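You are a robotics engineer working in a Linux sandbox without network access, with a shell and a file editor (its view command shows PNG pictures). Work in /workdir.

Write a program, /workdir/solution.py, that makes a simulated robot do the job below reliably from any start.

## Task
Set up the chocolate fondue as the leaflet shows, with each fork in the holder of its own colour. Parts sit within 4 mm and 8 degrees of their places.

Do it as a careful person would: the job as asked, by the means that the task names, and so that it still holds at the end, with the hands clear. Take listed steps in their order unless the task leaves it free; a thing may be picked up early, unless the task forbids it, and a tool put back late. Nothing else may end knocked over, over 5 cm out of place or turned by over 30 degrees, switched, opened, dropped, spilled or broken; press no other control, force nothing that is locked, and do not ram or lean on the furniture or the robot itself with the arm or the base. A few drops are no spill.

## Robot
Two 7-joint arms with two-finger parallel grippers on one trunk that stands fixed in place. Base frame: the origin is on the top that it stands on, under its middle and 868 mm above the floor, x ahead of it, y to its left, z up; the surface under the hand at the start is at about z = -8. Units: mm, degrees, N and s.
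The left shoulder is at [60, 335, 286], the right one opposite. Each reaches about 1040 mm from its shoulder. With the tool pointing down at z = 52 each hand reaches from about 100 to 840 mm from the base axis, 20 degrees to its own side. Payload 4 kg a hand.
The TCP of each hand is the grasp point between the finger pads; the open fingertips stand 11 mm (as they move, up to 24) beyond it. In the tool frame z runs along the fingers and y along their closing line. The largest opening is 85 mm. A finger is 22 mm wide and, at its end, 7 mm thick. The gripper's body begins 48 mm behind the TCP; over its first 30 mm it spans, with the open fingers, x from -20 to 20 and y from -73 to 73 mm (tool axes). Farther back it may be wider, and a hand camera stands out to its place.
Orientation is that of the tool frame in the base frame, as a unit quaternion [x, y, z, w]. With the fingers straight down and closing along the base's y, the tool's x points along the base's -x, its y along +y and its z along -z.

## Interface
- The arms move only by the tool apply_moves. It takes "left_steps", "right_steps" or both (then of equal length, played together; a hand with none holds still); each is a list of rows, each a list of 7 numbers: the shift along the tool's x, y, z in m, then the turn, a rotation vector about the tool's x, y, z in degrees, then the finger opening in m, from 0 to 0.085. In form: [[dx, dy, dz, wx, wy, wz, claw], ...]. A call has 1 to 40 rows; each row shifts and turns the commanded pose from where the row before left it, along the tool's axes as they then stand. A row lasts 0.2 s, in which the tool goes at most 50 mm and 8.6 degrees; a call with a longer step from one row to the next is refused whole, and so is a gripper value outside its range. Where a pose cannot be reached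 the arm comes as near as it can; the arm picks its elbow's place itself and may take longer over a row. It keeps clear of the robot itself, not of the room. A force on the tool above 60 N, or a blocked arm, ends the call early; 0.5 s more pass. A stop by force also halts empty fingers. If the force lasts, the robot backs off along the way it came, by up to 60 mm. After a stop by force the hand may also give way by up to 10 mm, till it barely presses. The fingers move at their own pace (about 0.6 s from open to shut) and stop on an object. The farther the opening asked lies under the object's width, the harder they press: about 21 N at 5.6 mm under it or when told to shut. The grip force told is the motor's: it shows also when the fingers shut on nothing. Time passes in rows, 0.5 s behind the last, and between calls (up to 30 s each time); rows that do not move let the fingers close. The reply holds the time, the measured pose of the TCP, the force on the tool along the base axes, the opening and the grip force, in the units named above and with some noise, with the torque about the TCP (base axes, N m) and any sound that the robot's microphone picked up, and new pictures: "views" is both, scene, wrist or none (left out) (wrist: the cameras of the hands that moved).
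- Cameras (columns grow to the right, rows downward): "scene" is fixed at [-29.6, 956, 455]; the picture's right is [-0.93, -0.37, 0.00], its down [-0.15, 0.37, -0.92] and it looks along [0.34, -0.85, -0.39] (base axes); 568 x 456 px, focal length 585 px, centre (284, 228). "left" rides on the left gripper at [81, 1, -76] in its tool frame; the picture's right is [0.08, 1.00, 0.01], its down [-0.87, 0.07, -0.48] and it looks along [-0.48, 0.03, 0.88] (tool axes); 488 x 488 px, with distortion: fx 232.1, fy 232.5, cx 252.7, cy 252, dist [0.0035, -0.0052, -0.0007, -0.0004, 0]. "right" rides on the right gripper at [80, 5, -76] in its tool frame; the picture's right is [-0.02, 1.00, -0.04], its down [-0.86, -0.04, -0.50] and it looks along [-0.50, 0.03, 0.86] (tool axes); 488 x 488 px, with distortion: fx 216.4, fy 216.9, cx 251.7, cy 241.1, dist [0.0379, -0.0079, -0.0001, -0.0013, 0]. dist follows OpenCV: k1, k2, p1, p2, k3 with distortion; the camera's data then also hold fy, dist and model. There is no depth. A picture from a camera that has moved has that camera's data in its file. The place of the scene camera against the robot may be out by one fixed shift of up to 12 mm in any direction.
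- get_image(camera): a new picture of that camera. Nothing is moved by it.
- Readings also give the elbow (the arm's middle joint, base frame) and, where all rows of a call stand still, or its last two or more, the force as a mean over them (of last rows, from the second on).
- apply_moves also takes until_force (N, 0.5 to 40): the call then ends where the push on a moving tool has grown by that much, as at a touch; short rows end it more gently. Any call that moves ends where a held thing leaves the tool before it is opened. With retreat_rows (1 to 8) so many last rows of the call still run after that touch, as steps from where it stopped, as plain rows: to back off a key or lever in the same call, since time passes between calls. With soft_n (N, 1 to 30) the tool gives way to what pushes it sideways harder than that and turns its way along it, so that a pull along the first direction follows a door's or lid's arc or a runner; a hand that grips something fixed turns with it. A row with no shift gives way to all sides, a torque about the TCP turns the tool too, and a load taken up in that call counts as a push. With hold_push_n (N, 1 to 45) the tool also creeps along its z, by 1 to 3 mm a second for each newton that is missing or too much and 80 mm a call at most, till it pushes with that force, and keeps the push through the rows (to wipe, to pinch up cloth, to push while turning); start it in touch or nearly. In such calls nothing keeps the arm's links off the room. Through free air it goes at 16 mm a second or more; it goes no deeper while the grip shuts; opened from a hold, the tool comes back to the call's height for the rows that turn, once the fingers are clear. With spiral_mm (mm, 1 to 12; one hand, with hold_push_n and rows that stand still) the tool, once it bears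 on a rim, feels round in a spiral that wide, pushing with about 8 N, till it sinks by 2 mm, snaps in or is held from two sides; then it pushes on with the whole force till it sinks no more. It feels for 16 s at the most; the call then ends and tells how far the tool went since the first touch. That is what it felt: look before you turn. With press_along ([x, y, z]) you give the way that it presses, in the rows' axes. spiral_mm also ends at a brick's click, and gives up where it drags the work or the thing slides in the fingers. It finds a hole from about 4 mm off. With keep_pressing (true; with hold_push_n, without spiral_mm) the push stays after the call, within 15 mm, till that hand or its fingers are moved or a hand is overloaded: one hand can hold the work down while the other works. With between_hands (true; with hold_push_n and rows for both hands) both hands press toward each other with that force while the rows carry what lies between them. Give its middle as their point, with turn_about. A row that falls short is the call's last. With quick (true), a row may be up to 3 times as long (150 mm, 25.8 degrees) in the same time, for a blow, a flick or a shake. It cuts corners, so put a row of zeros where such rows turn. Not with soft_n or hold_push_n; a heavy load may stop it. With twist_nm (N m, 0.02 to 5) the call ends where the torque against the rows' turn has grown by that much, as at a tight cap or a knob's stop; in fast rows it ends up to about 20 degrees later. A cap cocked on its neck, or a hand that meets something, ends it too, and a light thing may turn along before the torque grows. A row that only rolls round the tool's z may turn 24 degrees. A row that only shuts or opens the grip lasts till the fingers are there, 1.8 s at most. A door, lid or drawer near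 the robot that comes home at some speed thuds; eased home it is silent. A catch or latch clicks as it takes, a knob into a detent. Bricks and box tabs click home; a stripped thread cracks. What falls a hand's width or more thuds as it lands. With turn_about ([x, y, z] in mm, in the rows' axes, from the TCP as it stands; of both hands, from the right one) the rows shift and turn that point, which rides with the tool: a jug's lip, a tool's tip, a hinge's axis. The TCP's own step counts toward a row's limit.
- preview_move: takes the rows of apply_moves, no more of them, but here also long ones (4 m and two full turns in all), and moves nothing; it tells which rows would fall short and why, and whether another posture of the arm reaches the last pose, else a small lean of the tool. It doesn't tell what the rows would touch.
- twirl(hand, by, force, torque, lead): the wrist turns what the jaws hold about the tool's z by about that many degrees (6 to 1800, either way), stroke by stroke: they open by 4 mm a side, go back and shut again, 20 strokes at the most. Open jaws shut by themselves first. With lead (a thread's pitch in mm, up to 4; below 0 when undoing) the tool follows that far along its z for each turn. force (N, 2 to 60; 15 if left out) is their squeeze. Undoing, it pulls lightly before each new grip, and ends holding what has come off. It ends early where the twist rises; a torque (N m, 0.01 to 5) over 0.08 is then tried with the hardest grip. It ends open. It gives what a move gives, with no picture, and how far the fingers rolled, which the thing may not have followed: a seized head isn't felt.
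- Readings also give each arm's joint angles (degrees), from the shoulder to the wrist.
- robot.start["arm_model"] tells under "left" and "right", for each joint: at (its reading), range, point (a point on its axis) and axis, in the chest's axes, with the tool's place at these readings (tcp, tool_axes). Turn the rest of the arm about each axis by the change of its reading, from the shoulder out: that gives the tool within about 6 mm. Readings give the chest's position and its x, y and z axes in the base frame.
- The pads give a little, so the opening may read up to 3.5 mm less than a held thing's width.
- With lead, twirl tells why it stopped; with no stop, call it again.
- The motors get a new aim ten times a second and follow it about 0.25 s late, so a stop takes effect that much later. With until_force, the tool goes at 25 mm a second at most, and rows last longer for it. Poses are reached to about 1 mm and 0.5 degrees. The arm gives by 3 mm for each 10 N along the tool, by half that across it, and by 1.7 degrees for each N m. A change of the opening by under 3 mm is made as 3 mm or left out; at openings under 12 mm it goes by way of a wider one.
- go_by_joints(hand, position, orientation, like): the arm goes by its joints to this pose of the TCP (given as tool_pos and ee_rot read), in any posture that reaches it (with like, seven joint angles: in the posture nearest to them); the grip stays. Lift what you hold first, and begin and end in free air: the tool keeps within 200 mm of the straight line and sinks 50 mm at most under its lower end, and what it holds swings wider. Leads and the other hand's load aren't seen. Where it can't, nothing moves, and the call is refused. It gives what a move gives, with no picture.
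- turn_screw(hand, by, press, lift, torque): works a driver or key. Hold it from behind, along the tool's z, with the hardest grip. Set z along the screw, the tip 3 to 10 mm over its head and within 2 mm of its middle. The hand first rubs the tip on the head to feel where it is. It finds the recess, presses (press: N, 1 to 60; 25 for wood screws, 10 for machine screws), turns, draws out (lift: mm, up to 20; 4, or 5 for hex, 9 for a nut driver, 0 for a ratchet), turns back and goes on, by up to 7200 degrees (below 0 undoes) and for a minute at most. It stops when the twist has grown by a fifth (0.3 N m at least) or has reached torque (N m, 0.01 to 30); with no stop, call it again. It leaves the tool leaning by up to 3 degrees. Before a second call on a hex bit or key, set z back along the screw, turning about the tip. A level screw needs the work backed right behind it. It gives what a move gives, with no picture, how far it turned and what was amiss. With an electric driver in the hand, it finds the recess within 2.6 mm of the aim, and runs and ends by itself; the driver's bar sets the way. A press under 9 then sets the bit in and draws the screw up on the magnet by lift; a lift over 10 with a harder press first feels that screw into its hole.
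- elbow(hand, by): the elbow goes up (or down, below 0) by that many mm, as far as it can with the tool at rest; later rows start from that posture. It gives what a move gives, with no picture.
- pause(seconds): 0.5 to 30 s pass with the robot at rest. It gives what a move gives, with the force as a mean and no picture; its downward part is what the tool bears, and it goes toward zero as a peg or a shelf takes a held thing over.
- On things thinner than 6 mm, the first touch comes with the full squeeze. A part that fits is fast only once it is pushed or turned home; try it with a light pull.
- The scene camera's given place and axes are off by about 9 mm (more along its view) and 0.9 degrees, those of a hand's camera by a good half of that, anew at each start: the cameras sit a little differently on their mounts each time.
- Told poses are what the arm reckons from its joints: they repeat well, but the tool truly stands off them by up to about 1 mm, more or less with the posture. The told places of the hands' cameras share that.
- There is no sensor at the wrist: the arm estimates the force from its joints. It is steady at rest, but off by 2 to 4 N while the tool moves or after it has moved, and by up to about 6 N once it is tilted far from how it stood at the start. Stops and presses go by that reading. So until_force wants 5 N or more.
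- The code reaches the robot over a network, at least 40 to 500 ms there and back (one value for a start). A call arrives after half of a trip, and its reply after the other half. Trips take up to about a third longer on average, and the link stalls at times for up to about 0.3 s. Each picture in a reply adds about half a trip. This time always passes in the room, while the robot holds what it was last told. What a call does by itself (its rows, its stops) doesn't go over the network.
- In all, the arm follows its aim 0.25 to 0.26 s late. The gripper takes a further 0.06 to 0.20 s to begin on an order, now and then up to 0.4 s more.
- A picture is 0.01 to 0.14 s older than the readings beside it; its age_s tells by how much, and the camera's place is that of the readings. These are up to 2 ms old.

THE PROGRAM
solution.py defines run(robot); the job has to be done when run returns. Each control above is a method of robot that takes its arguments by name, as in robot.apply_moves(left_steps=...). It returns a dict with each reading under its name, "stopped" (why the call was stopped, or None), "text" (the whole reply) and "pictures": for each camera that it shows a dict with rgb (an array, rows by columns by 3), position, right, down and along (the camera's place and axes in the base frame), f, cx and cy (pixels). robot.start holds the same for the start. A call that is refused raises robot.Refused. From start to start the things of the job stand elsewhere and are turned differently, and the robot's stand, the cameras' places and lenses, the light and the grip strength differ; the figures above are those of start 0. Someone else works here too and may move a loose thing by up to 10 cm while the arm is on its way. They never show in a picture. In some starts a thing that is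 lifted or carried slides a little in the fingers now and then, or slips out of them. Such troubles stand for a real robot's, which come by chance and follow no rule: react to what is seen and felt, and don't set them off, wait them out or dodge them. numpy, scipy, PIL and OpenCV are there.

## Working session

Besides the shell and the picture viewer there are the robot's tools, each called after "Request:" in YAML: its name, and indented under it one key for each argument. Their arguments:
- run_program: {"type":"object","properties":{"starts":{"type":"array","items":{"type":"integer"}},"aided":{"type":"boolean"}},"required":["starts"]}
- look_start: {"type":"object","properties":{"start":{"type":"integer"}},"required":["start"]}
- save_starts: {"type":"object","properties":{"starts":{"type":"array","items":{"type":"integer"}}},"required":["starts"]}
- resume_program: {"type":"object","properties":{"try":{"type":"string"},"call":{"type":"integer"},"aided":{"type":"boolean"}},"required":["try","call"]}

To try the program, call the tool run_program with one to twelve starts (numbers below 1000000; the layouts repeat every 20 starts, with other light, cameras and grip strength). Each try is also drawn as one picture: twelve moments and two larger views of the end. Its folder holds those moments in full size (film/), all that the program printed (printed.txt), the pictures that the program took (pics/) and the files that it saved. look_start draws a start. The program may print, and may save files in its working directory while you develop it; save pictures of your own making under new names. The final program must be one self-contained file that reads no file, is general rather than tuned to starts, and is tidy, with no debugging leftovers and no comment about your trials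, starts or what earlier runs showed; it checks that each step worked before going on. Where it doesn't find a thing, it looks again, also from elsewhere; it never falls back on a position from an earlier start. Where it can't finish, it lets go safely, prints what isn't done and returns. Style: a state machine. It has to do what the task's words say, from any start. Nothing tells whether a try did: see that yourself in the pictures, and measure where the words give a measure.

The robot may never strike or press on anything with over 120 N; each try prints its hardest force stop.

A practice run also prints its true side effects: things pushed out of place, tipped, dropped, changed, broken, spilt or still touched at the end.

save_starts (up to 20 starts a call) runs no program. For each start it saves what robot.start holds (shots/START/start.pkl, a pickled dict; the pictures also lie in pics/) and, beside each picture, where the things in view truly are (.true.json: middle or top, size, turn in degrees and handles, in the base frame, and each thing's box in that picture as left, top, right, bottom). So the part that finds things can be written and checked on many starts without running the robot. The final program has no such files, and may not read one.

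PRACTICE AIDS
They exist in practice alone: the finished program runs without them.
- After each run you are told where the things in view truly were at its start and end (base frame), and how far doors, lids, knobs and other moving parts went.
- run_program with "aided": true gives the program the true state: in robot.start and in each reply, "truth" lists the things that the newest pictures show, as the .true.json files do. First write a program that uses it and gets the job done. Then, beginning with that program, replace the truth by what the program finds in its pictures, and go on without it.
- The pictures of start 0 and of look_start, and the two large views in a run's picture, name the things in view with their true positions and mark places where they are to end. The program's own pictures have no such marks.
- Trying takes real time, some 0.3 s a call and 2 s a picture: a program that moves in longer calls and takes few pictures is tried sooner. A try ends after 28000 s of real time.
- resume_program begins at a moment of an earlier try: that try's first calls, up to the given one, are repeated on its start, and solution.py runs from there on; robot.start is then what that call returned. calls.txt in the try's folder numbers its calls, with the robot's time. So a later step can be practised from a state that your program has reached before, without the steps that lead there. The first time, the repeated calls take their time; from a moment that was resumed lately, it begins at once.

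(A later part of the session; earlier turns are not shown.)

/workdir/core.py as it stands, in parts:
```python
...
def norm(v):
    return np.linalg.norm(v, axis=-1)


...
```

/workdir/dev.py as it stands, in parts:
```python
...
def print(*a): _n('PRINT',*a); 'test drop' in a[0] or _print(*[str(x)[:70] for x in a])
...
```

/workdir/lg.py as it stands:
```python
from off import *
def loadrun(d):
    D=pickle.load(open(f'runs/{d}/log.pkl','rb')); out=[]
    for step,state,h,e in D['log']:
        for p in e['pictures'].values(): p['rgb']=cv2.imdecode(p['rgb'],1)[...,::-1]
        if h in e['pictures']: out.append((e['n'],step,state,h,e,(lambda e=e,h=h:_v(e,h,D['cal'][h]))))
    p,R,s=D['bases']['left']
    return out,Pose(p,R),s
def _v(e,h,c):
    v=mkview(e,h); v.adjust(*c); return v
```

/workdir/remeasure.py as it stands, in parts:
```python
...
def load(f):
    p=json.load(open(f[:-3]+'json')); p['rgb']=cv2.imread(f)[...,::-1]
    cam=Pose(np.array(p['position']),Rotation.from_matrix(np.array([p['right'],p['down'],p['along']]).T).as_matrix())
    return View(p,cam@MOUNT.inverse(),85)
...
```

View /workdir/ends_039.png

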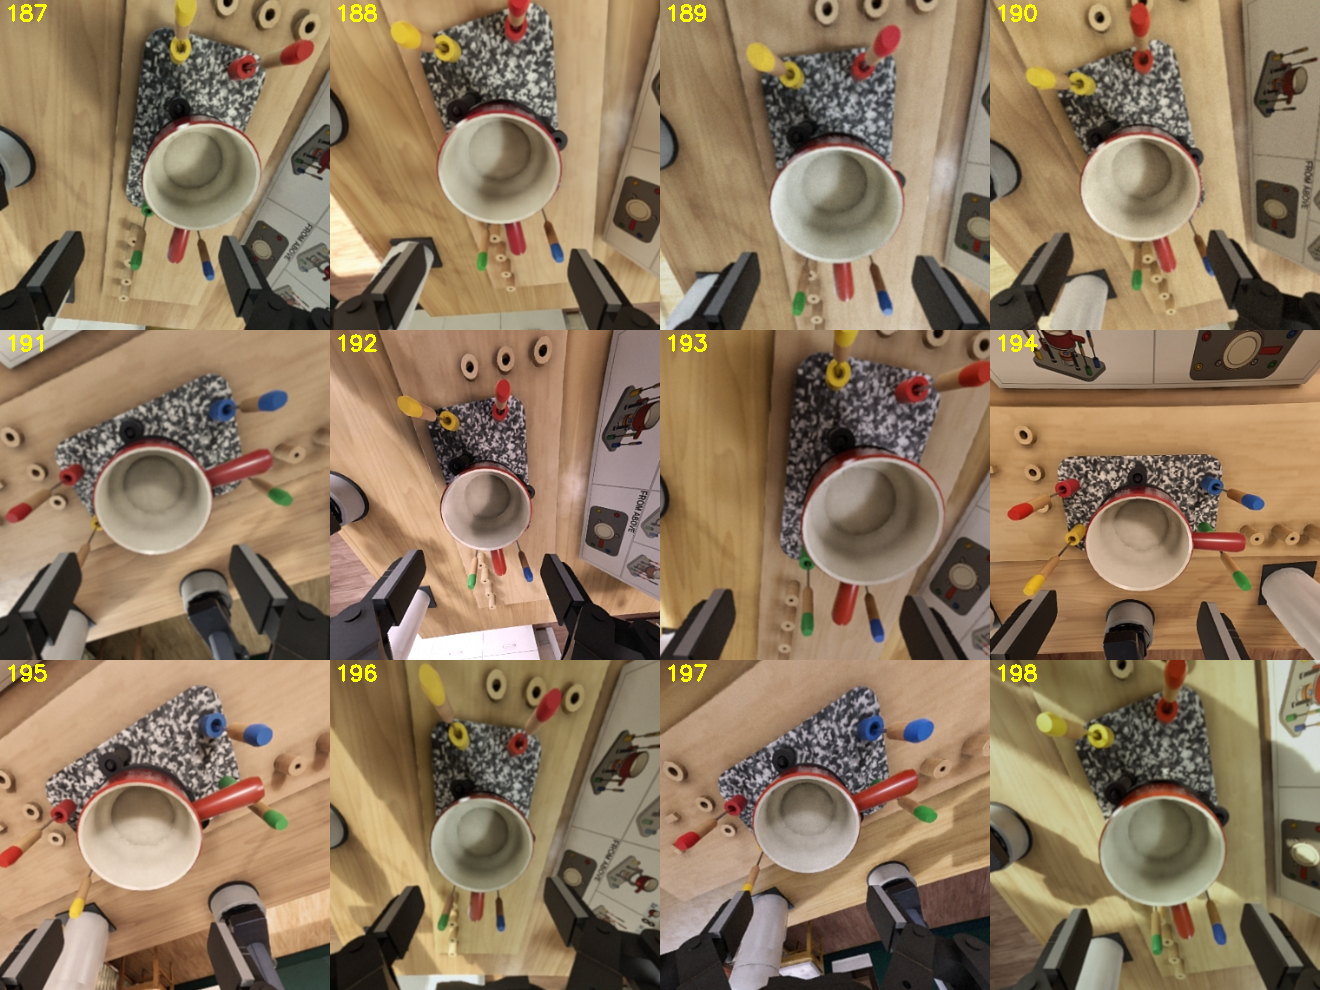

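View /workdir/runs/039_start194/film.png

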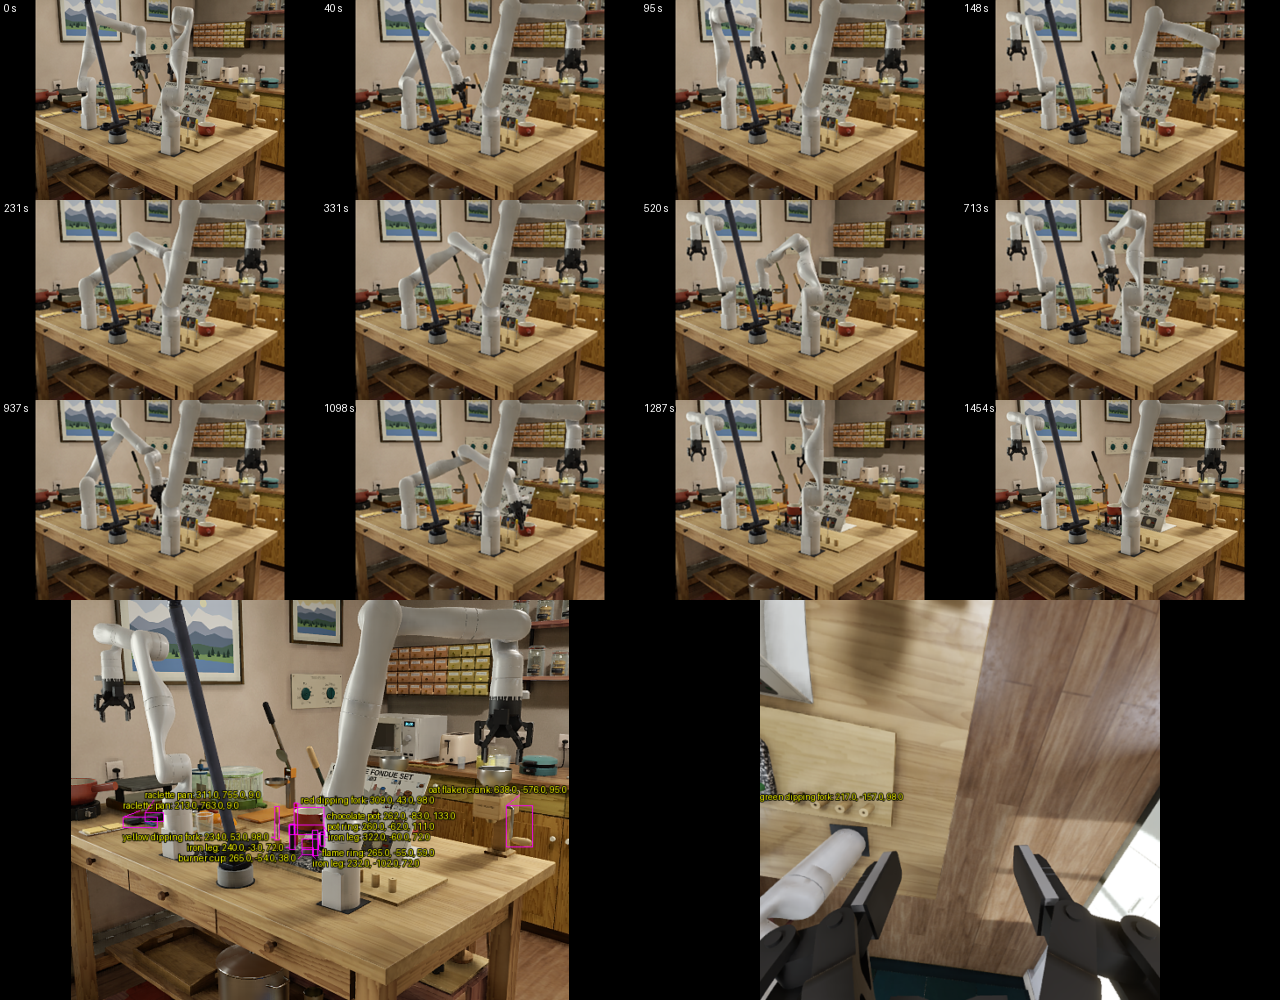

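```bash
cd /workdir && cmp solution.py final_039.py && echo same && ls runs/039_start194 && ls runs/039_start194/pics | grep png | wc -l && head -5 runs/039_start194/calls.txt && ls runs/039_start194/pics | grep png | head -12 && cat sh.py && cat runs/039_start194/pics/$(ls runs/039_start194/pics | grep json | sed -n 20p)
```

```text
same
calls.txt
film
film.png
pics
printed.txt
solution.py
195
1 1.2 s apply_moves
2 6.3 s go_by_joints
3 7.5 s apply_moves
4 15.3 s go_by_joints
5 18.3 s go_by_joints
000_left.png
000_right.png
000_scene.png
010_left.png
012_left.png
015_left.png
017_left.png
020_left.png
023_left.png
025_left.png
029_left.png
031_left.png
"""sh.py RUN n n n .. : pictures with the in-hand model drawn"""
from lg import *
import sys
L,b,s=loadrun(sys.argv[1]); ims=[]
K={'burner cup':CUP,'fuel tub':TUB,'flame ring':FLAME,'leg':LEG,'pot ring':RING,'pot':POT,**{k.name:k for k in FORKS.values()}}
for n,step,state,h,e,mk in L:
    if str(n) in sys.argv[2:]:
        v=mk(); im=u8(v.colour).copy()
        if e['in_hand']:
            P,_=visible_outline(K[step.rstrip(' 123')].scaled(s),v.tool@Pose(*e['in_hand']),v,())
            for q in v.project(P): cv2.circle(im,tuple(int(round(x)) for x in q),0,(0,255,0),-1)
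        cv2.putText(im,str(n),(4,18),0,.6,(255,255,0),2); ims.append(im)
mont(ims,'v/a.png',3,1)
{"position": [135.1, -62.5, 181.9], "right": [-0.0074, 1.0, 0.0068], "down": [0.6857, 0.0001, 0.7279], "along": [0.7278, 0.0101, -0.6856], "f": 222.4, "cx": 237.4, "cy": 245.5, "fy": 222.0, "dist": [0.073, -0.033, -0.001, 0.001, 0], "model": "radial", "age_s": 0.024}
```

```bash
cd /workdir && sed -n 1,60p solution.py; grep -n -i "start [0-9]\|trial\|debug\|earlier run\|truth\|aided\|TODO" solution.py; python3 -m pyflakes solution.py 2>&1 | head
```

```text
"""Sets up the chocolate fondue as its leaflet shows.

Order: burner cup, fuel tub, flame ring, three legs, pot ring, pot, four forks.
All positions come from the hand cameras, which are first calibrated on the
speckles of the granite base.  A state machine then takes each part through
find, grasp, carry, seat, release and verify.  Units: mm, degrees, N.
"""
from dataclasses import dataclass, field, replace
from itertools import product

import cv2
import numpy as np
from scipy.optimize import least_squares
from scipy.spatial.transform import Rotation


# ---------------------------------------------------------------- geometry

UP = np.array([0.0, 0.0, 1.0])
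DOWN = np.diag([-1.0, 1.0, -1.0])


def first(pair):
    return pair[0]


def turn(vector):
    """Rotation matrix of a rotation vector in degrees."""
    return cv2.Rodrigues(np.radians(np.asarray(vector, float)))[0]


def spin(yaw):
    return turn([0, 0, yaw])


def pointing(axis):
    """Axes whose z is the given direction and whose y is level."""
    x, y, z = axis
    return spin(np.degrees(np.arctan2(y, x))) @ turn([0, np.degrees(np.arctan2(np.hypot(x, y), z)), 0])


def rotvec(R):
    return Rotation.from_matrix(R).as_rotvec(degrees=True)


def frame(yaw, tilt=0.0, roll=0.0):
    """Tool axes: fingers down, turned by yaw; a negative tilt raises the camera."""
    return spin(yaw) @ turn([0, -tilt, 0]) @ turn([roll, 0, 0]) @ DOWN


def angles(R, near=0.0):
    """Inverse of frame(), with the yaw unwrapped toward `near`."""
    M = R @ DOWN
    yaw = np.degrees(np.arctan2(M[1, 0], M[0, 0]))
    return np.array([near + wrap(yaw - near), np.degrees(np.arcsin(M[2, 0])),
                     np.degrees(np.arctan2(M[2, 1], M[2, 2]))])


def wrap(angle, period=360.0):
    return (angle + period / 2) % period - period / 2
python3.13: No module named pyflakes
```

```bash
cd /workdir && cat > seq.py <<'E'
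"""Crops round the base's middle from every hand picture that looks down on it, in time order."""
import sys,glob,json,pickle,numpy as np,cv2
B=pickle.load(open('bases_mean.pkl','rb'))
def crops(n,z=35,half=45,size=110):
    d=f'runs/039_start{n}'; x,y,z0,yaw,s=B[n%20]; out=[]
    for f in sorted(glob.glob(d+'/pics/*.png'),key=lambda f:int(f.split('/')[-1].split('_')[0])):
        if 'scene' in f: continue
        p=json.load(open(f[:-3]+'json')); R=np.array([p['right'],p['down'],p['along']]); r=np.array([x,y,z0+z])-p['position']; c=R@r
        if c[2]<60 or -r[2]/np.linalg.norm(r)<.5: continue
        u,v=p['cx']+p['f']*c[0]/c[2],p['cy']+p['f']*c[1]/c[2]; h=int(half*p['f']/c[2])
        if not(h<u<488-h and h<v<488-h) or np.linalg.norm(r)>330: continue
        im=cv2.imread(f)[int(v)-h:int(v)+h,int(u)-h:int(u)+h]
        out.append((int(f.split('/')[-1].split('_')[0]),cv2.resize(im,(size,size),interpolation=cv2.INTER_CUBIC)))
    return out
if __name__=='__main__':
    rows=[]
    for n in range(187,199):
        C=crops(n,z=25,half=38,size=105); sc=[]
        for k,im in C:
            m=im[40:65,40:65].reshape(-1,3).astype(float); sc.append(np.mean(m[:,0]>1.25*m[:,2]+5))
        idx=[i for i,q in enumerate(sc) if q>.35][:12]
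        t=[C[i][1].copy() for i in idx]
        for im,i in zip(t,idx): cv2.putText(im,f'{n}#{C[i][0]}',(2,11),0,.38,(0,255,255),1)
        while len(t)<12: t.append(np.zeros((105,105,3),np.uint8))
        rows.append(np.hstack(t))
    cv2.imwrite('v/tubs_039.png',np.vstack(rows))
E
python3 seq.py; python3 - <<'E'
import pickle;print(pickle.load(open('/workdir/bases_mean.pkl','rb'))[14])
E
```

```text
[264.4       -55.0875     26.0875    -94.525       0.9443875]
```

View /workdir/v/tubs_039.png

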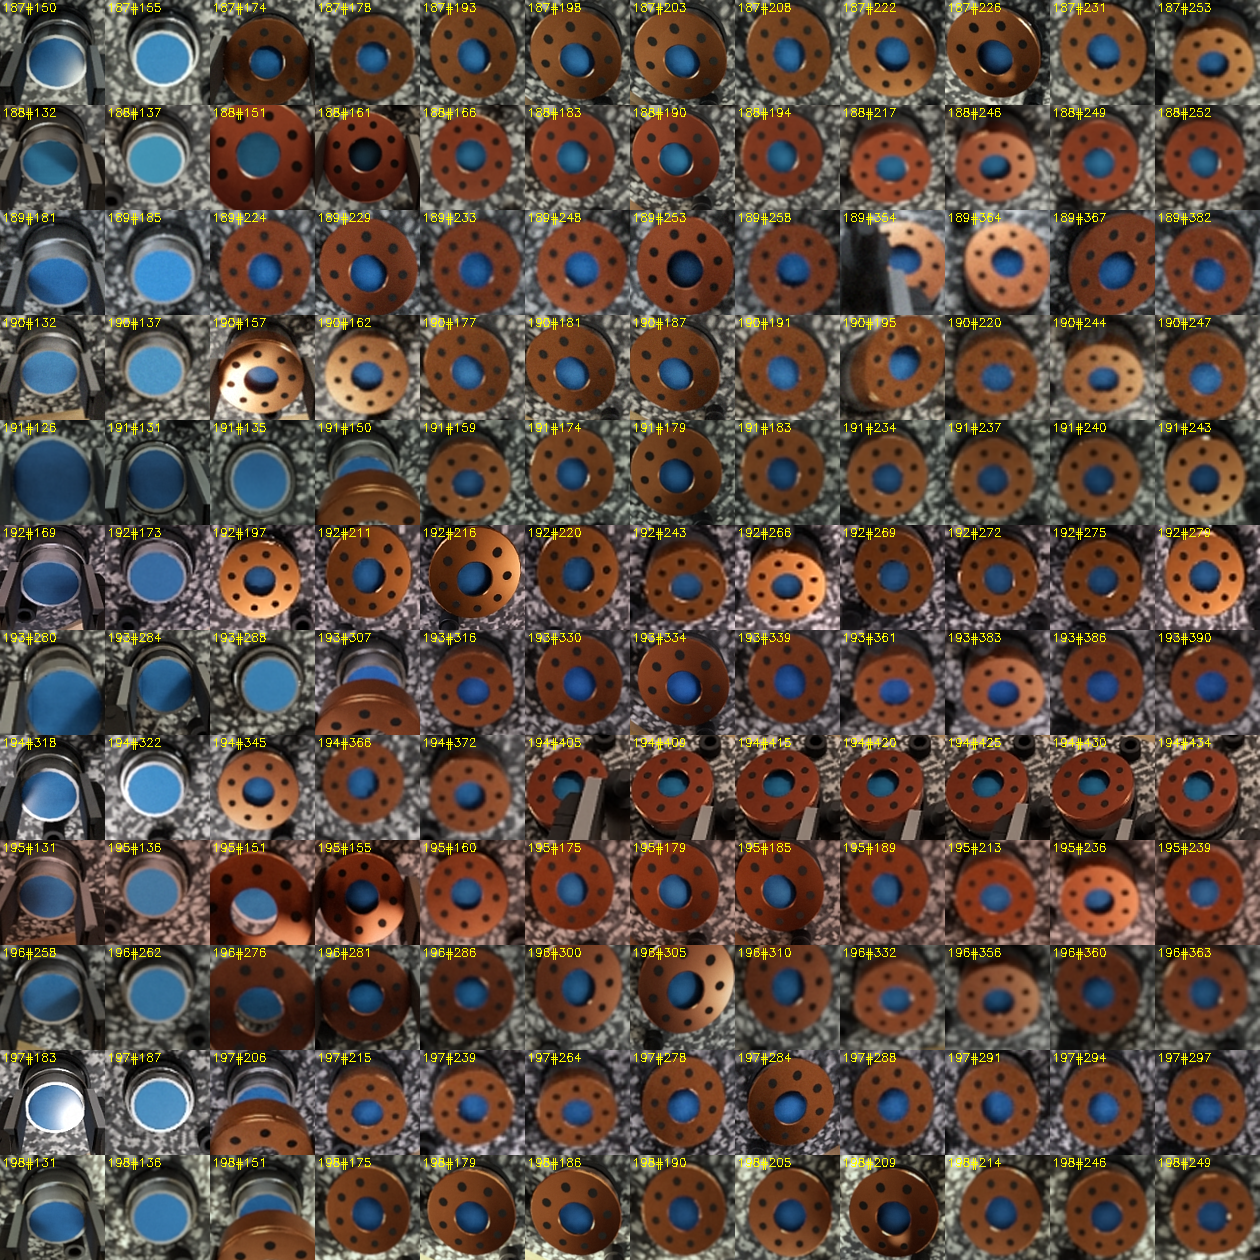

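```bash
cd /workdir && python3 - <<'E'
from seq import *
rows=[]
for n in (189,194,191,195):
    C=crops(n,z=55,half=105,size=315); sc=[]
    for k,im in C:
        m=im[100:215,100:215].reshape(-1,3).astype(float); sc.append(np.mean(m[:,0]>1.4*m[:,2]+10))
    idx=[i for i,q in enumerate(sc) if q>.008]
    idx=idx[-8:][::2]
    t=[C[i][1].copy() for i in idx]
    for im,i in zip(t,idx): cv2.putText(im,f'{n}#{C[i][0]}',(2,16),0,.55,(0,255,255),2)
    while len(t)<4: t.append(np.zeros((315,315,3),np.uint8))
    rows.append(np.hstack(t))
im=np.vstack(rows); cv2.imwrite('v/legs_039.png',(255*(im/255.)**.7).astype(np.uint8))
E
cmp solution.py runs/039_start198/solution.py && echo "solution.py is the tested file"
```

```text
solution.py is the tested file
```

View /workdir/v/legs_039.png

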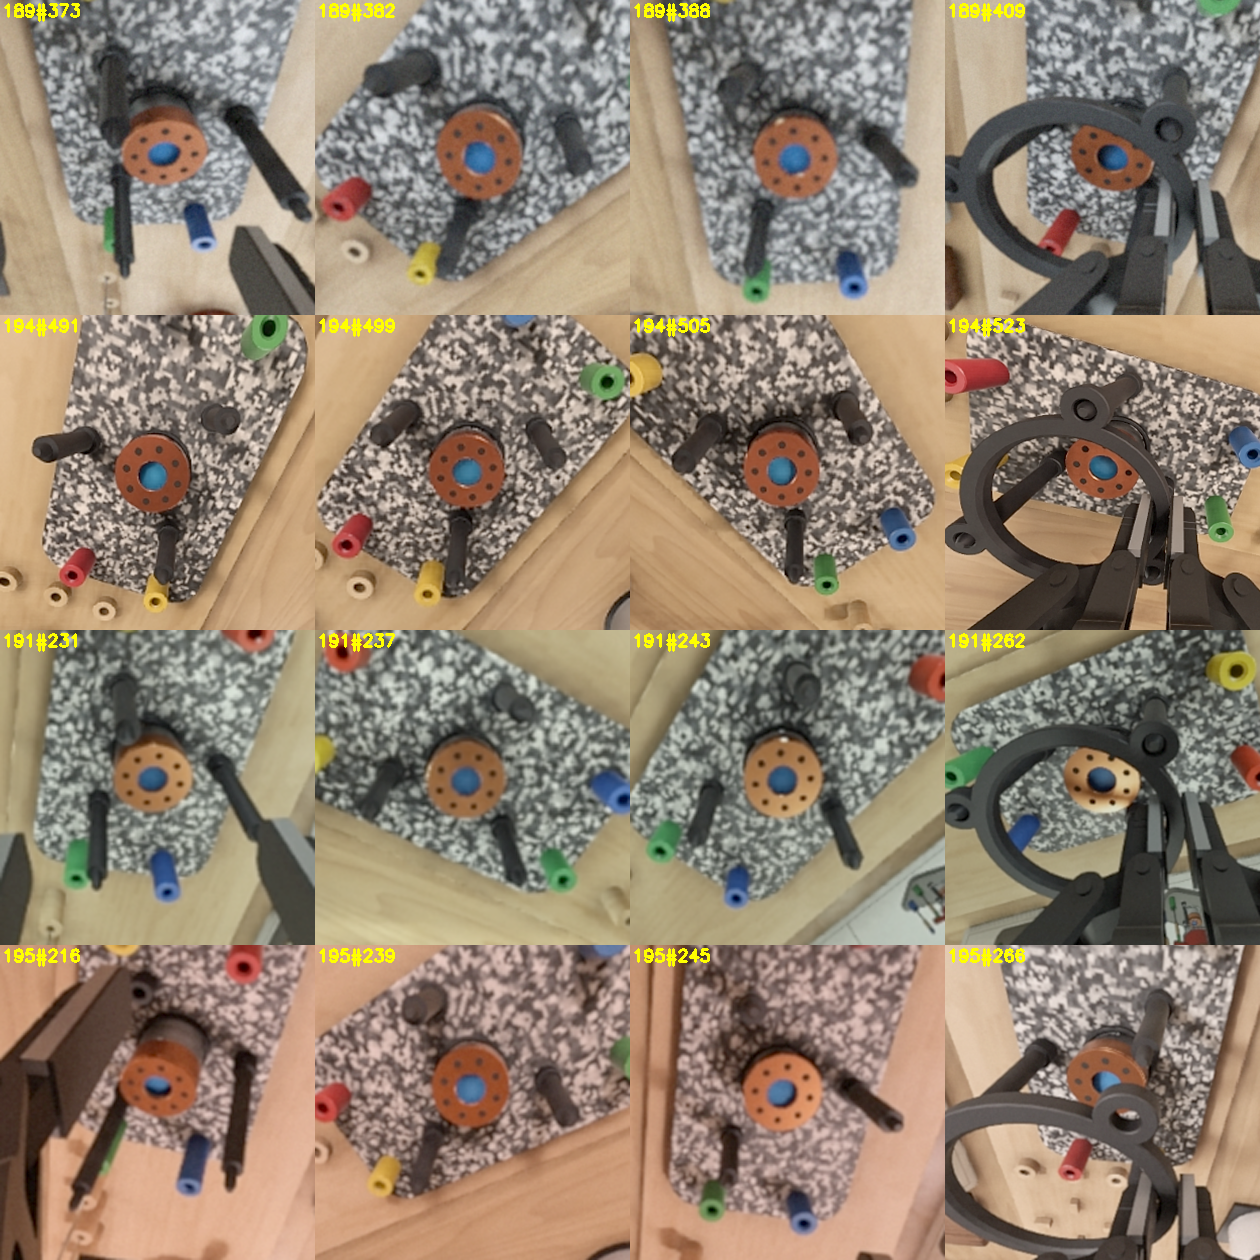

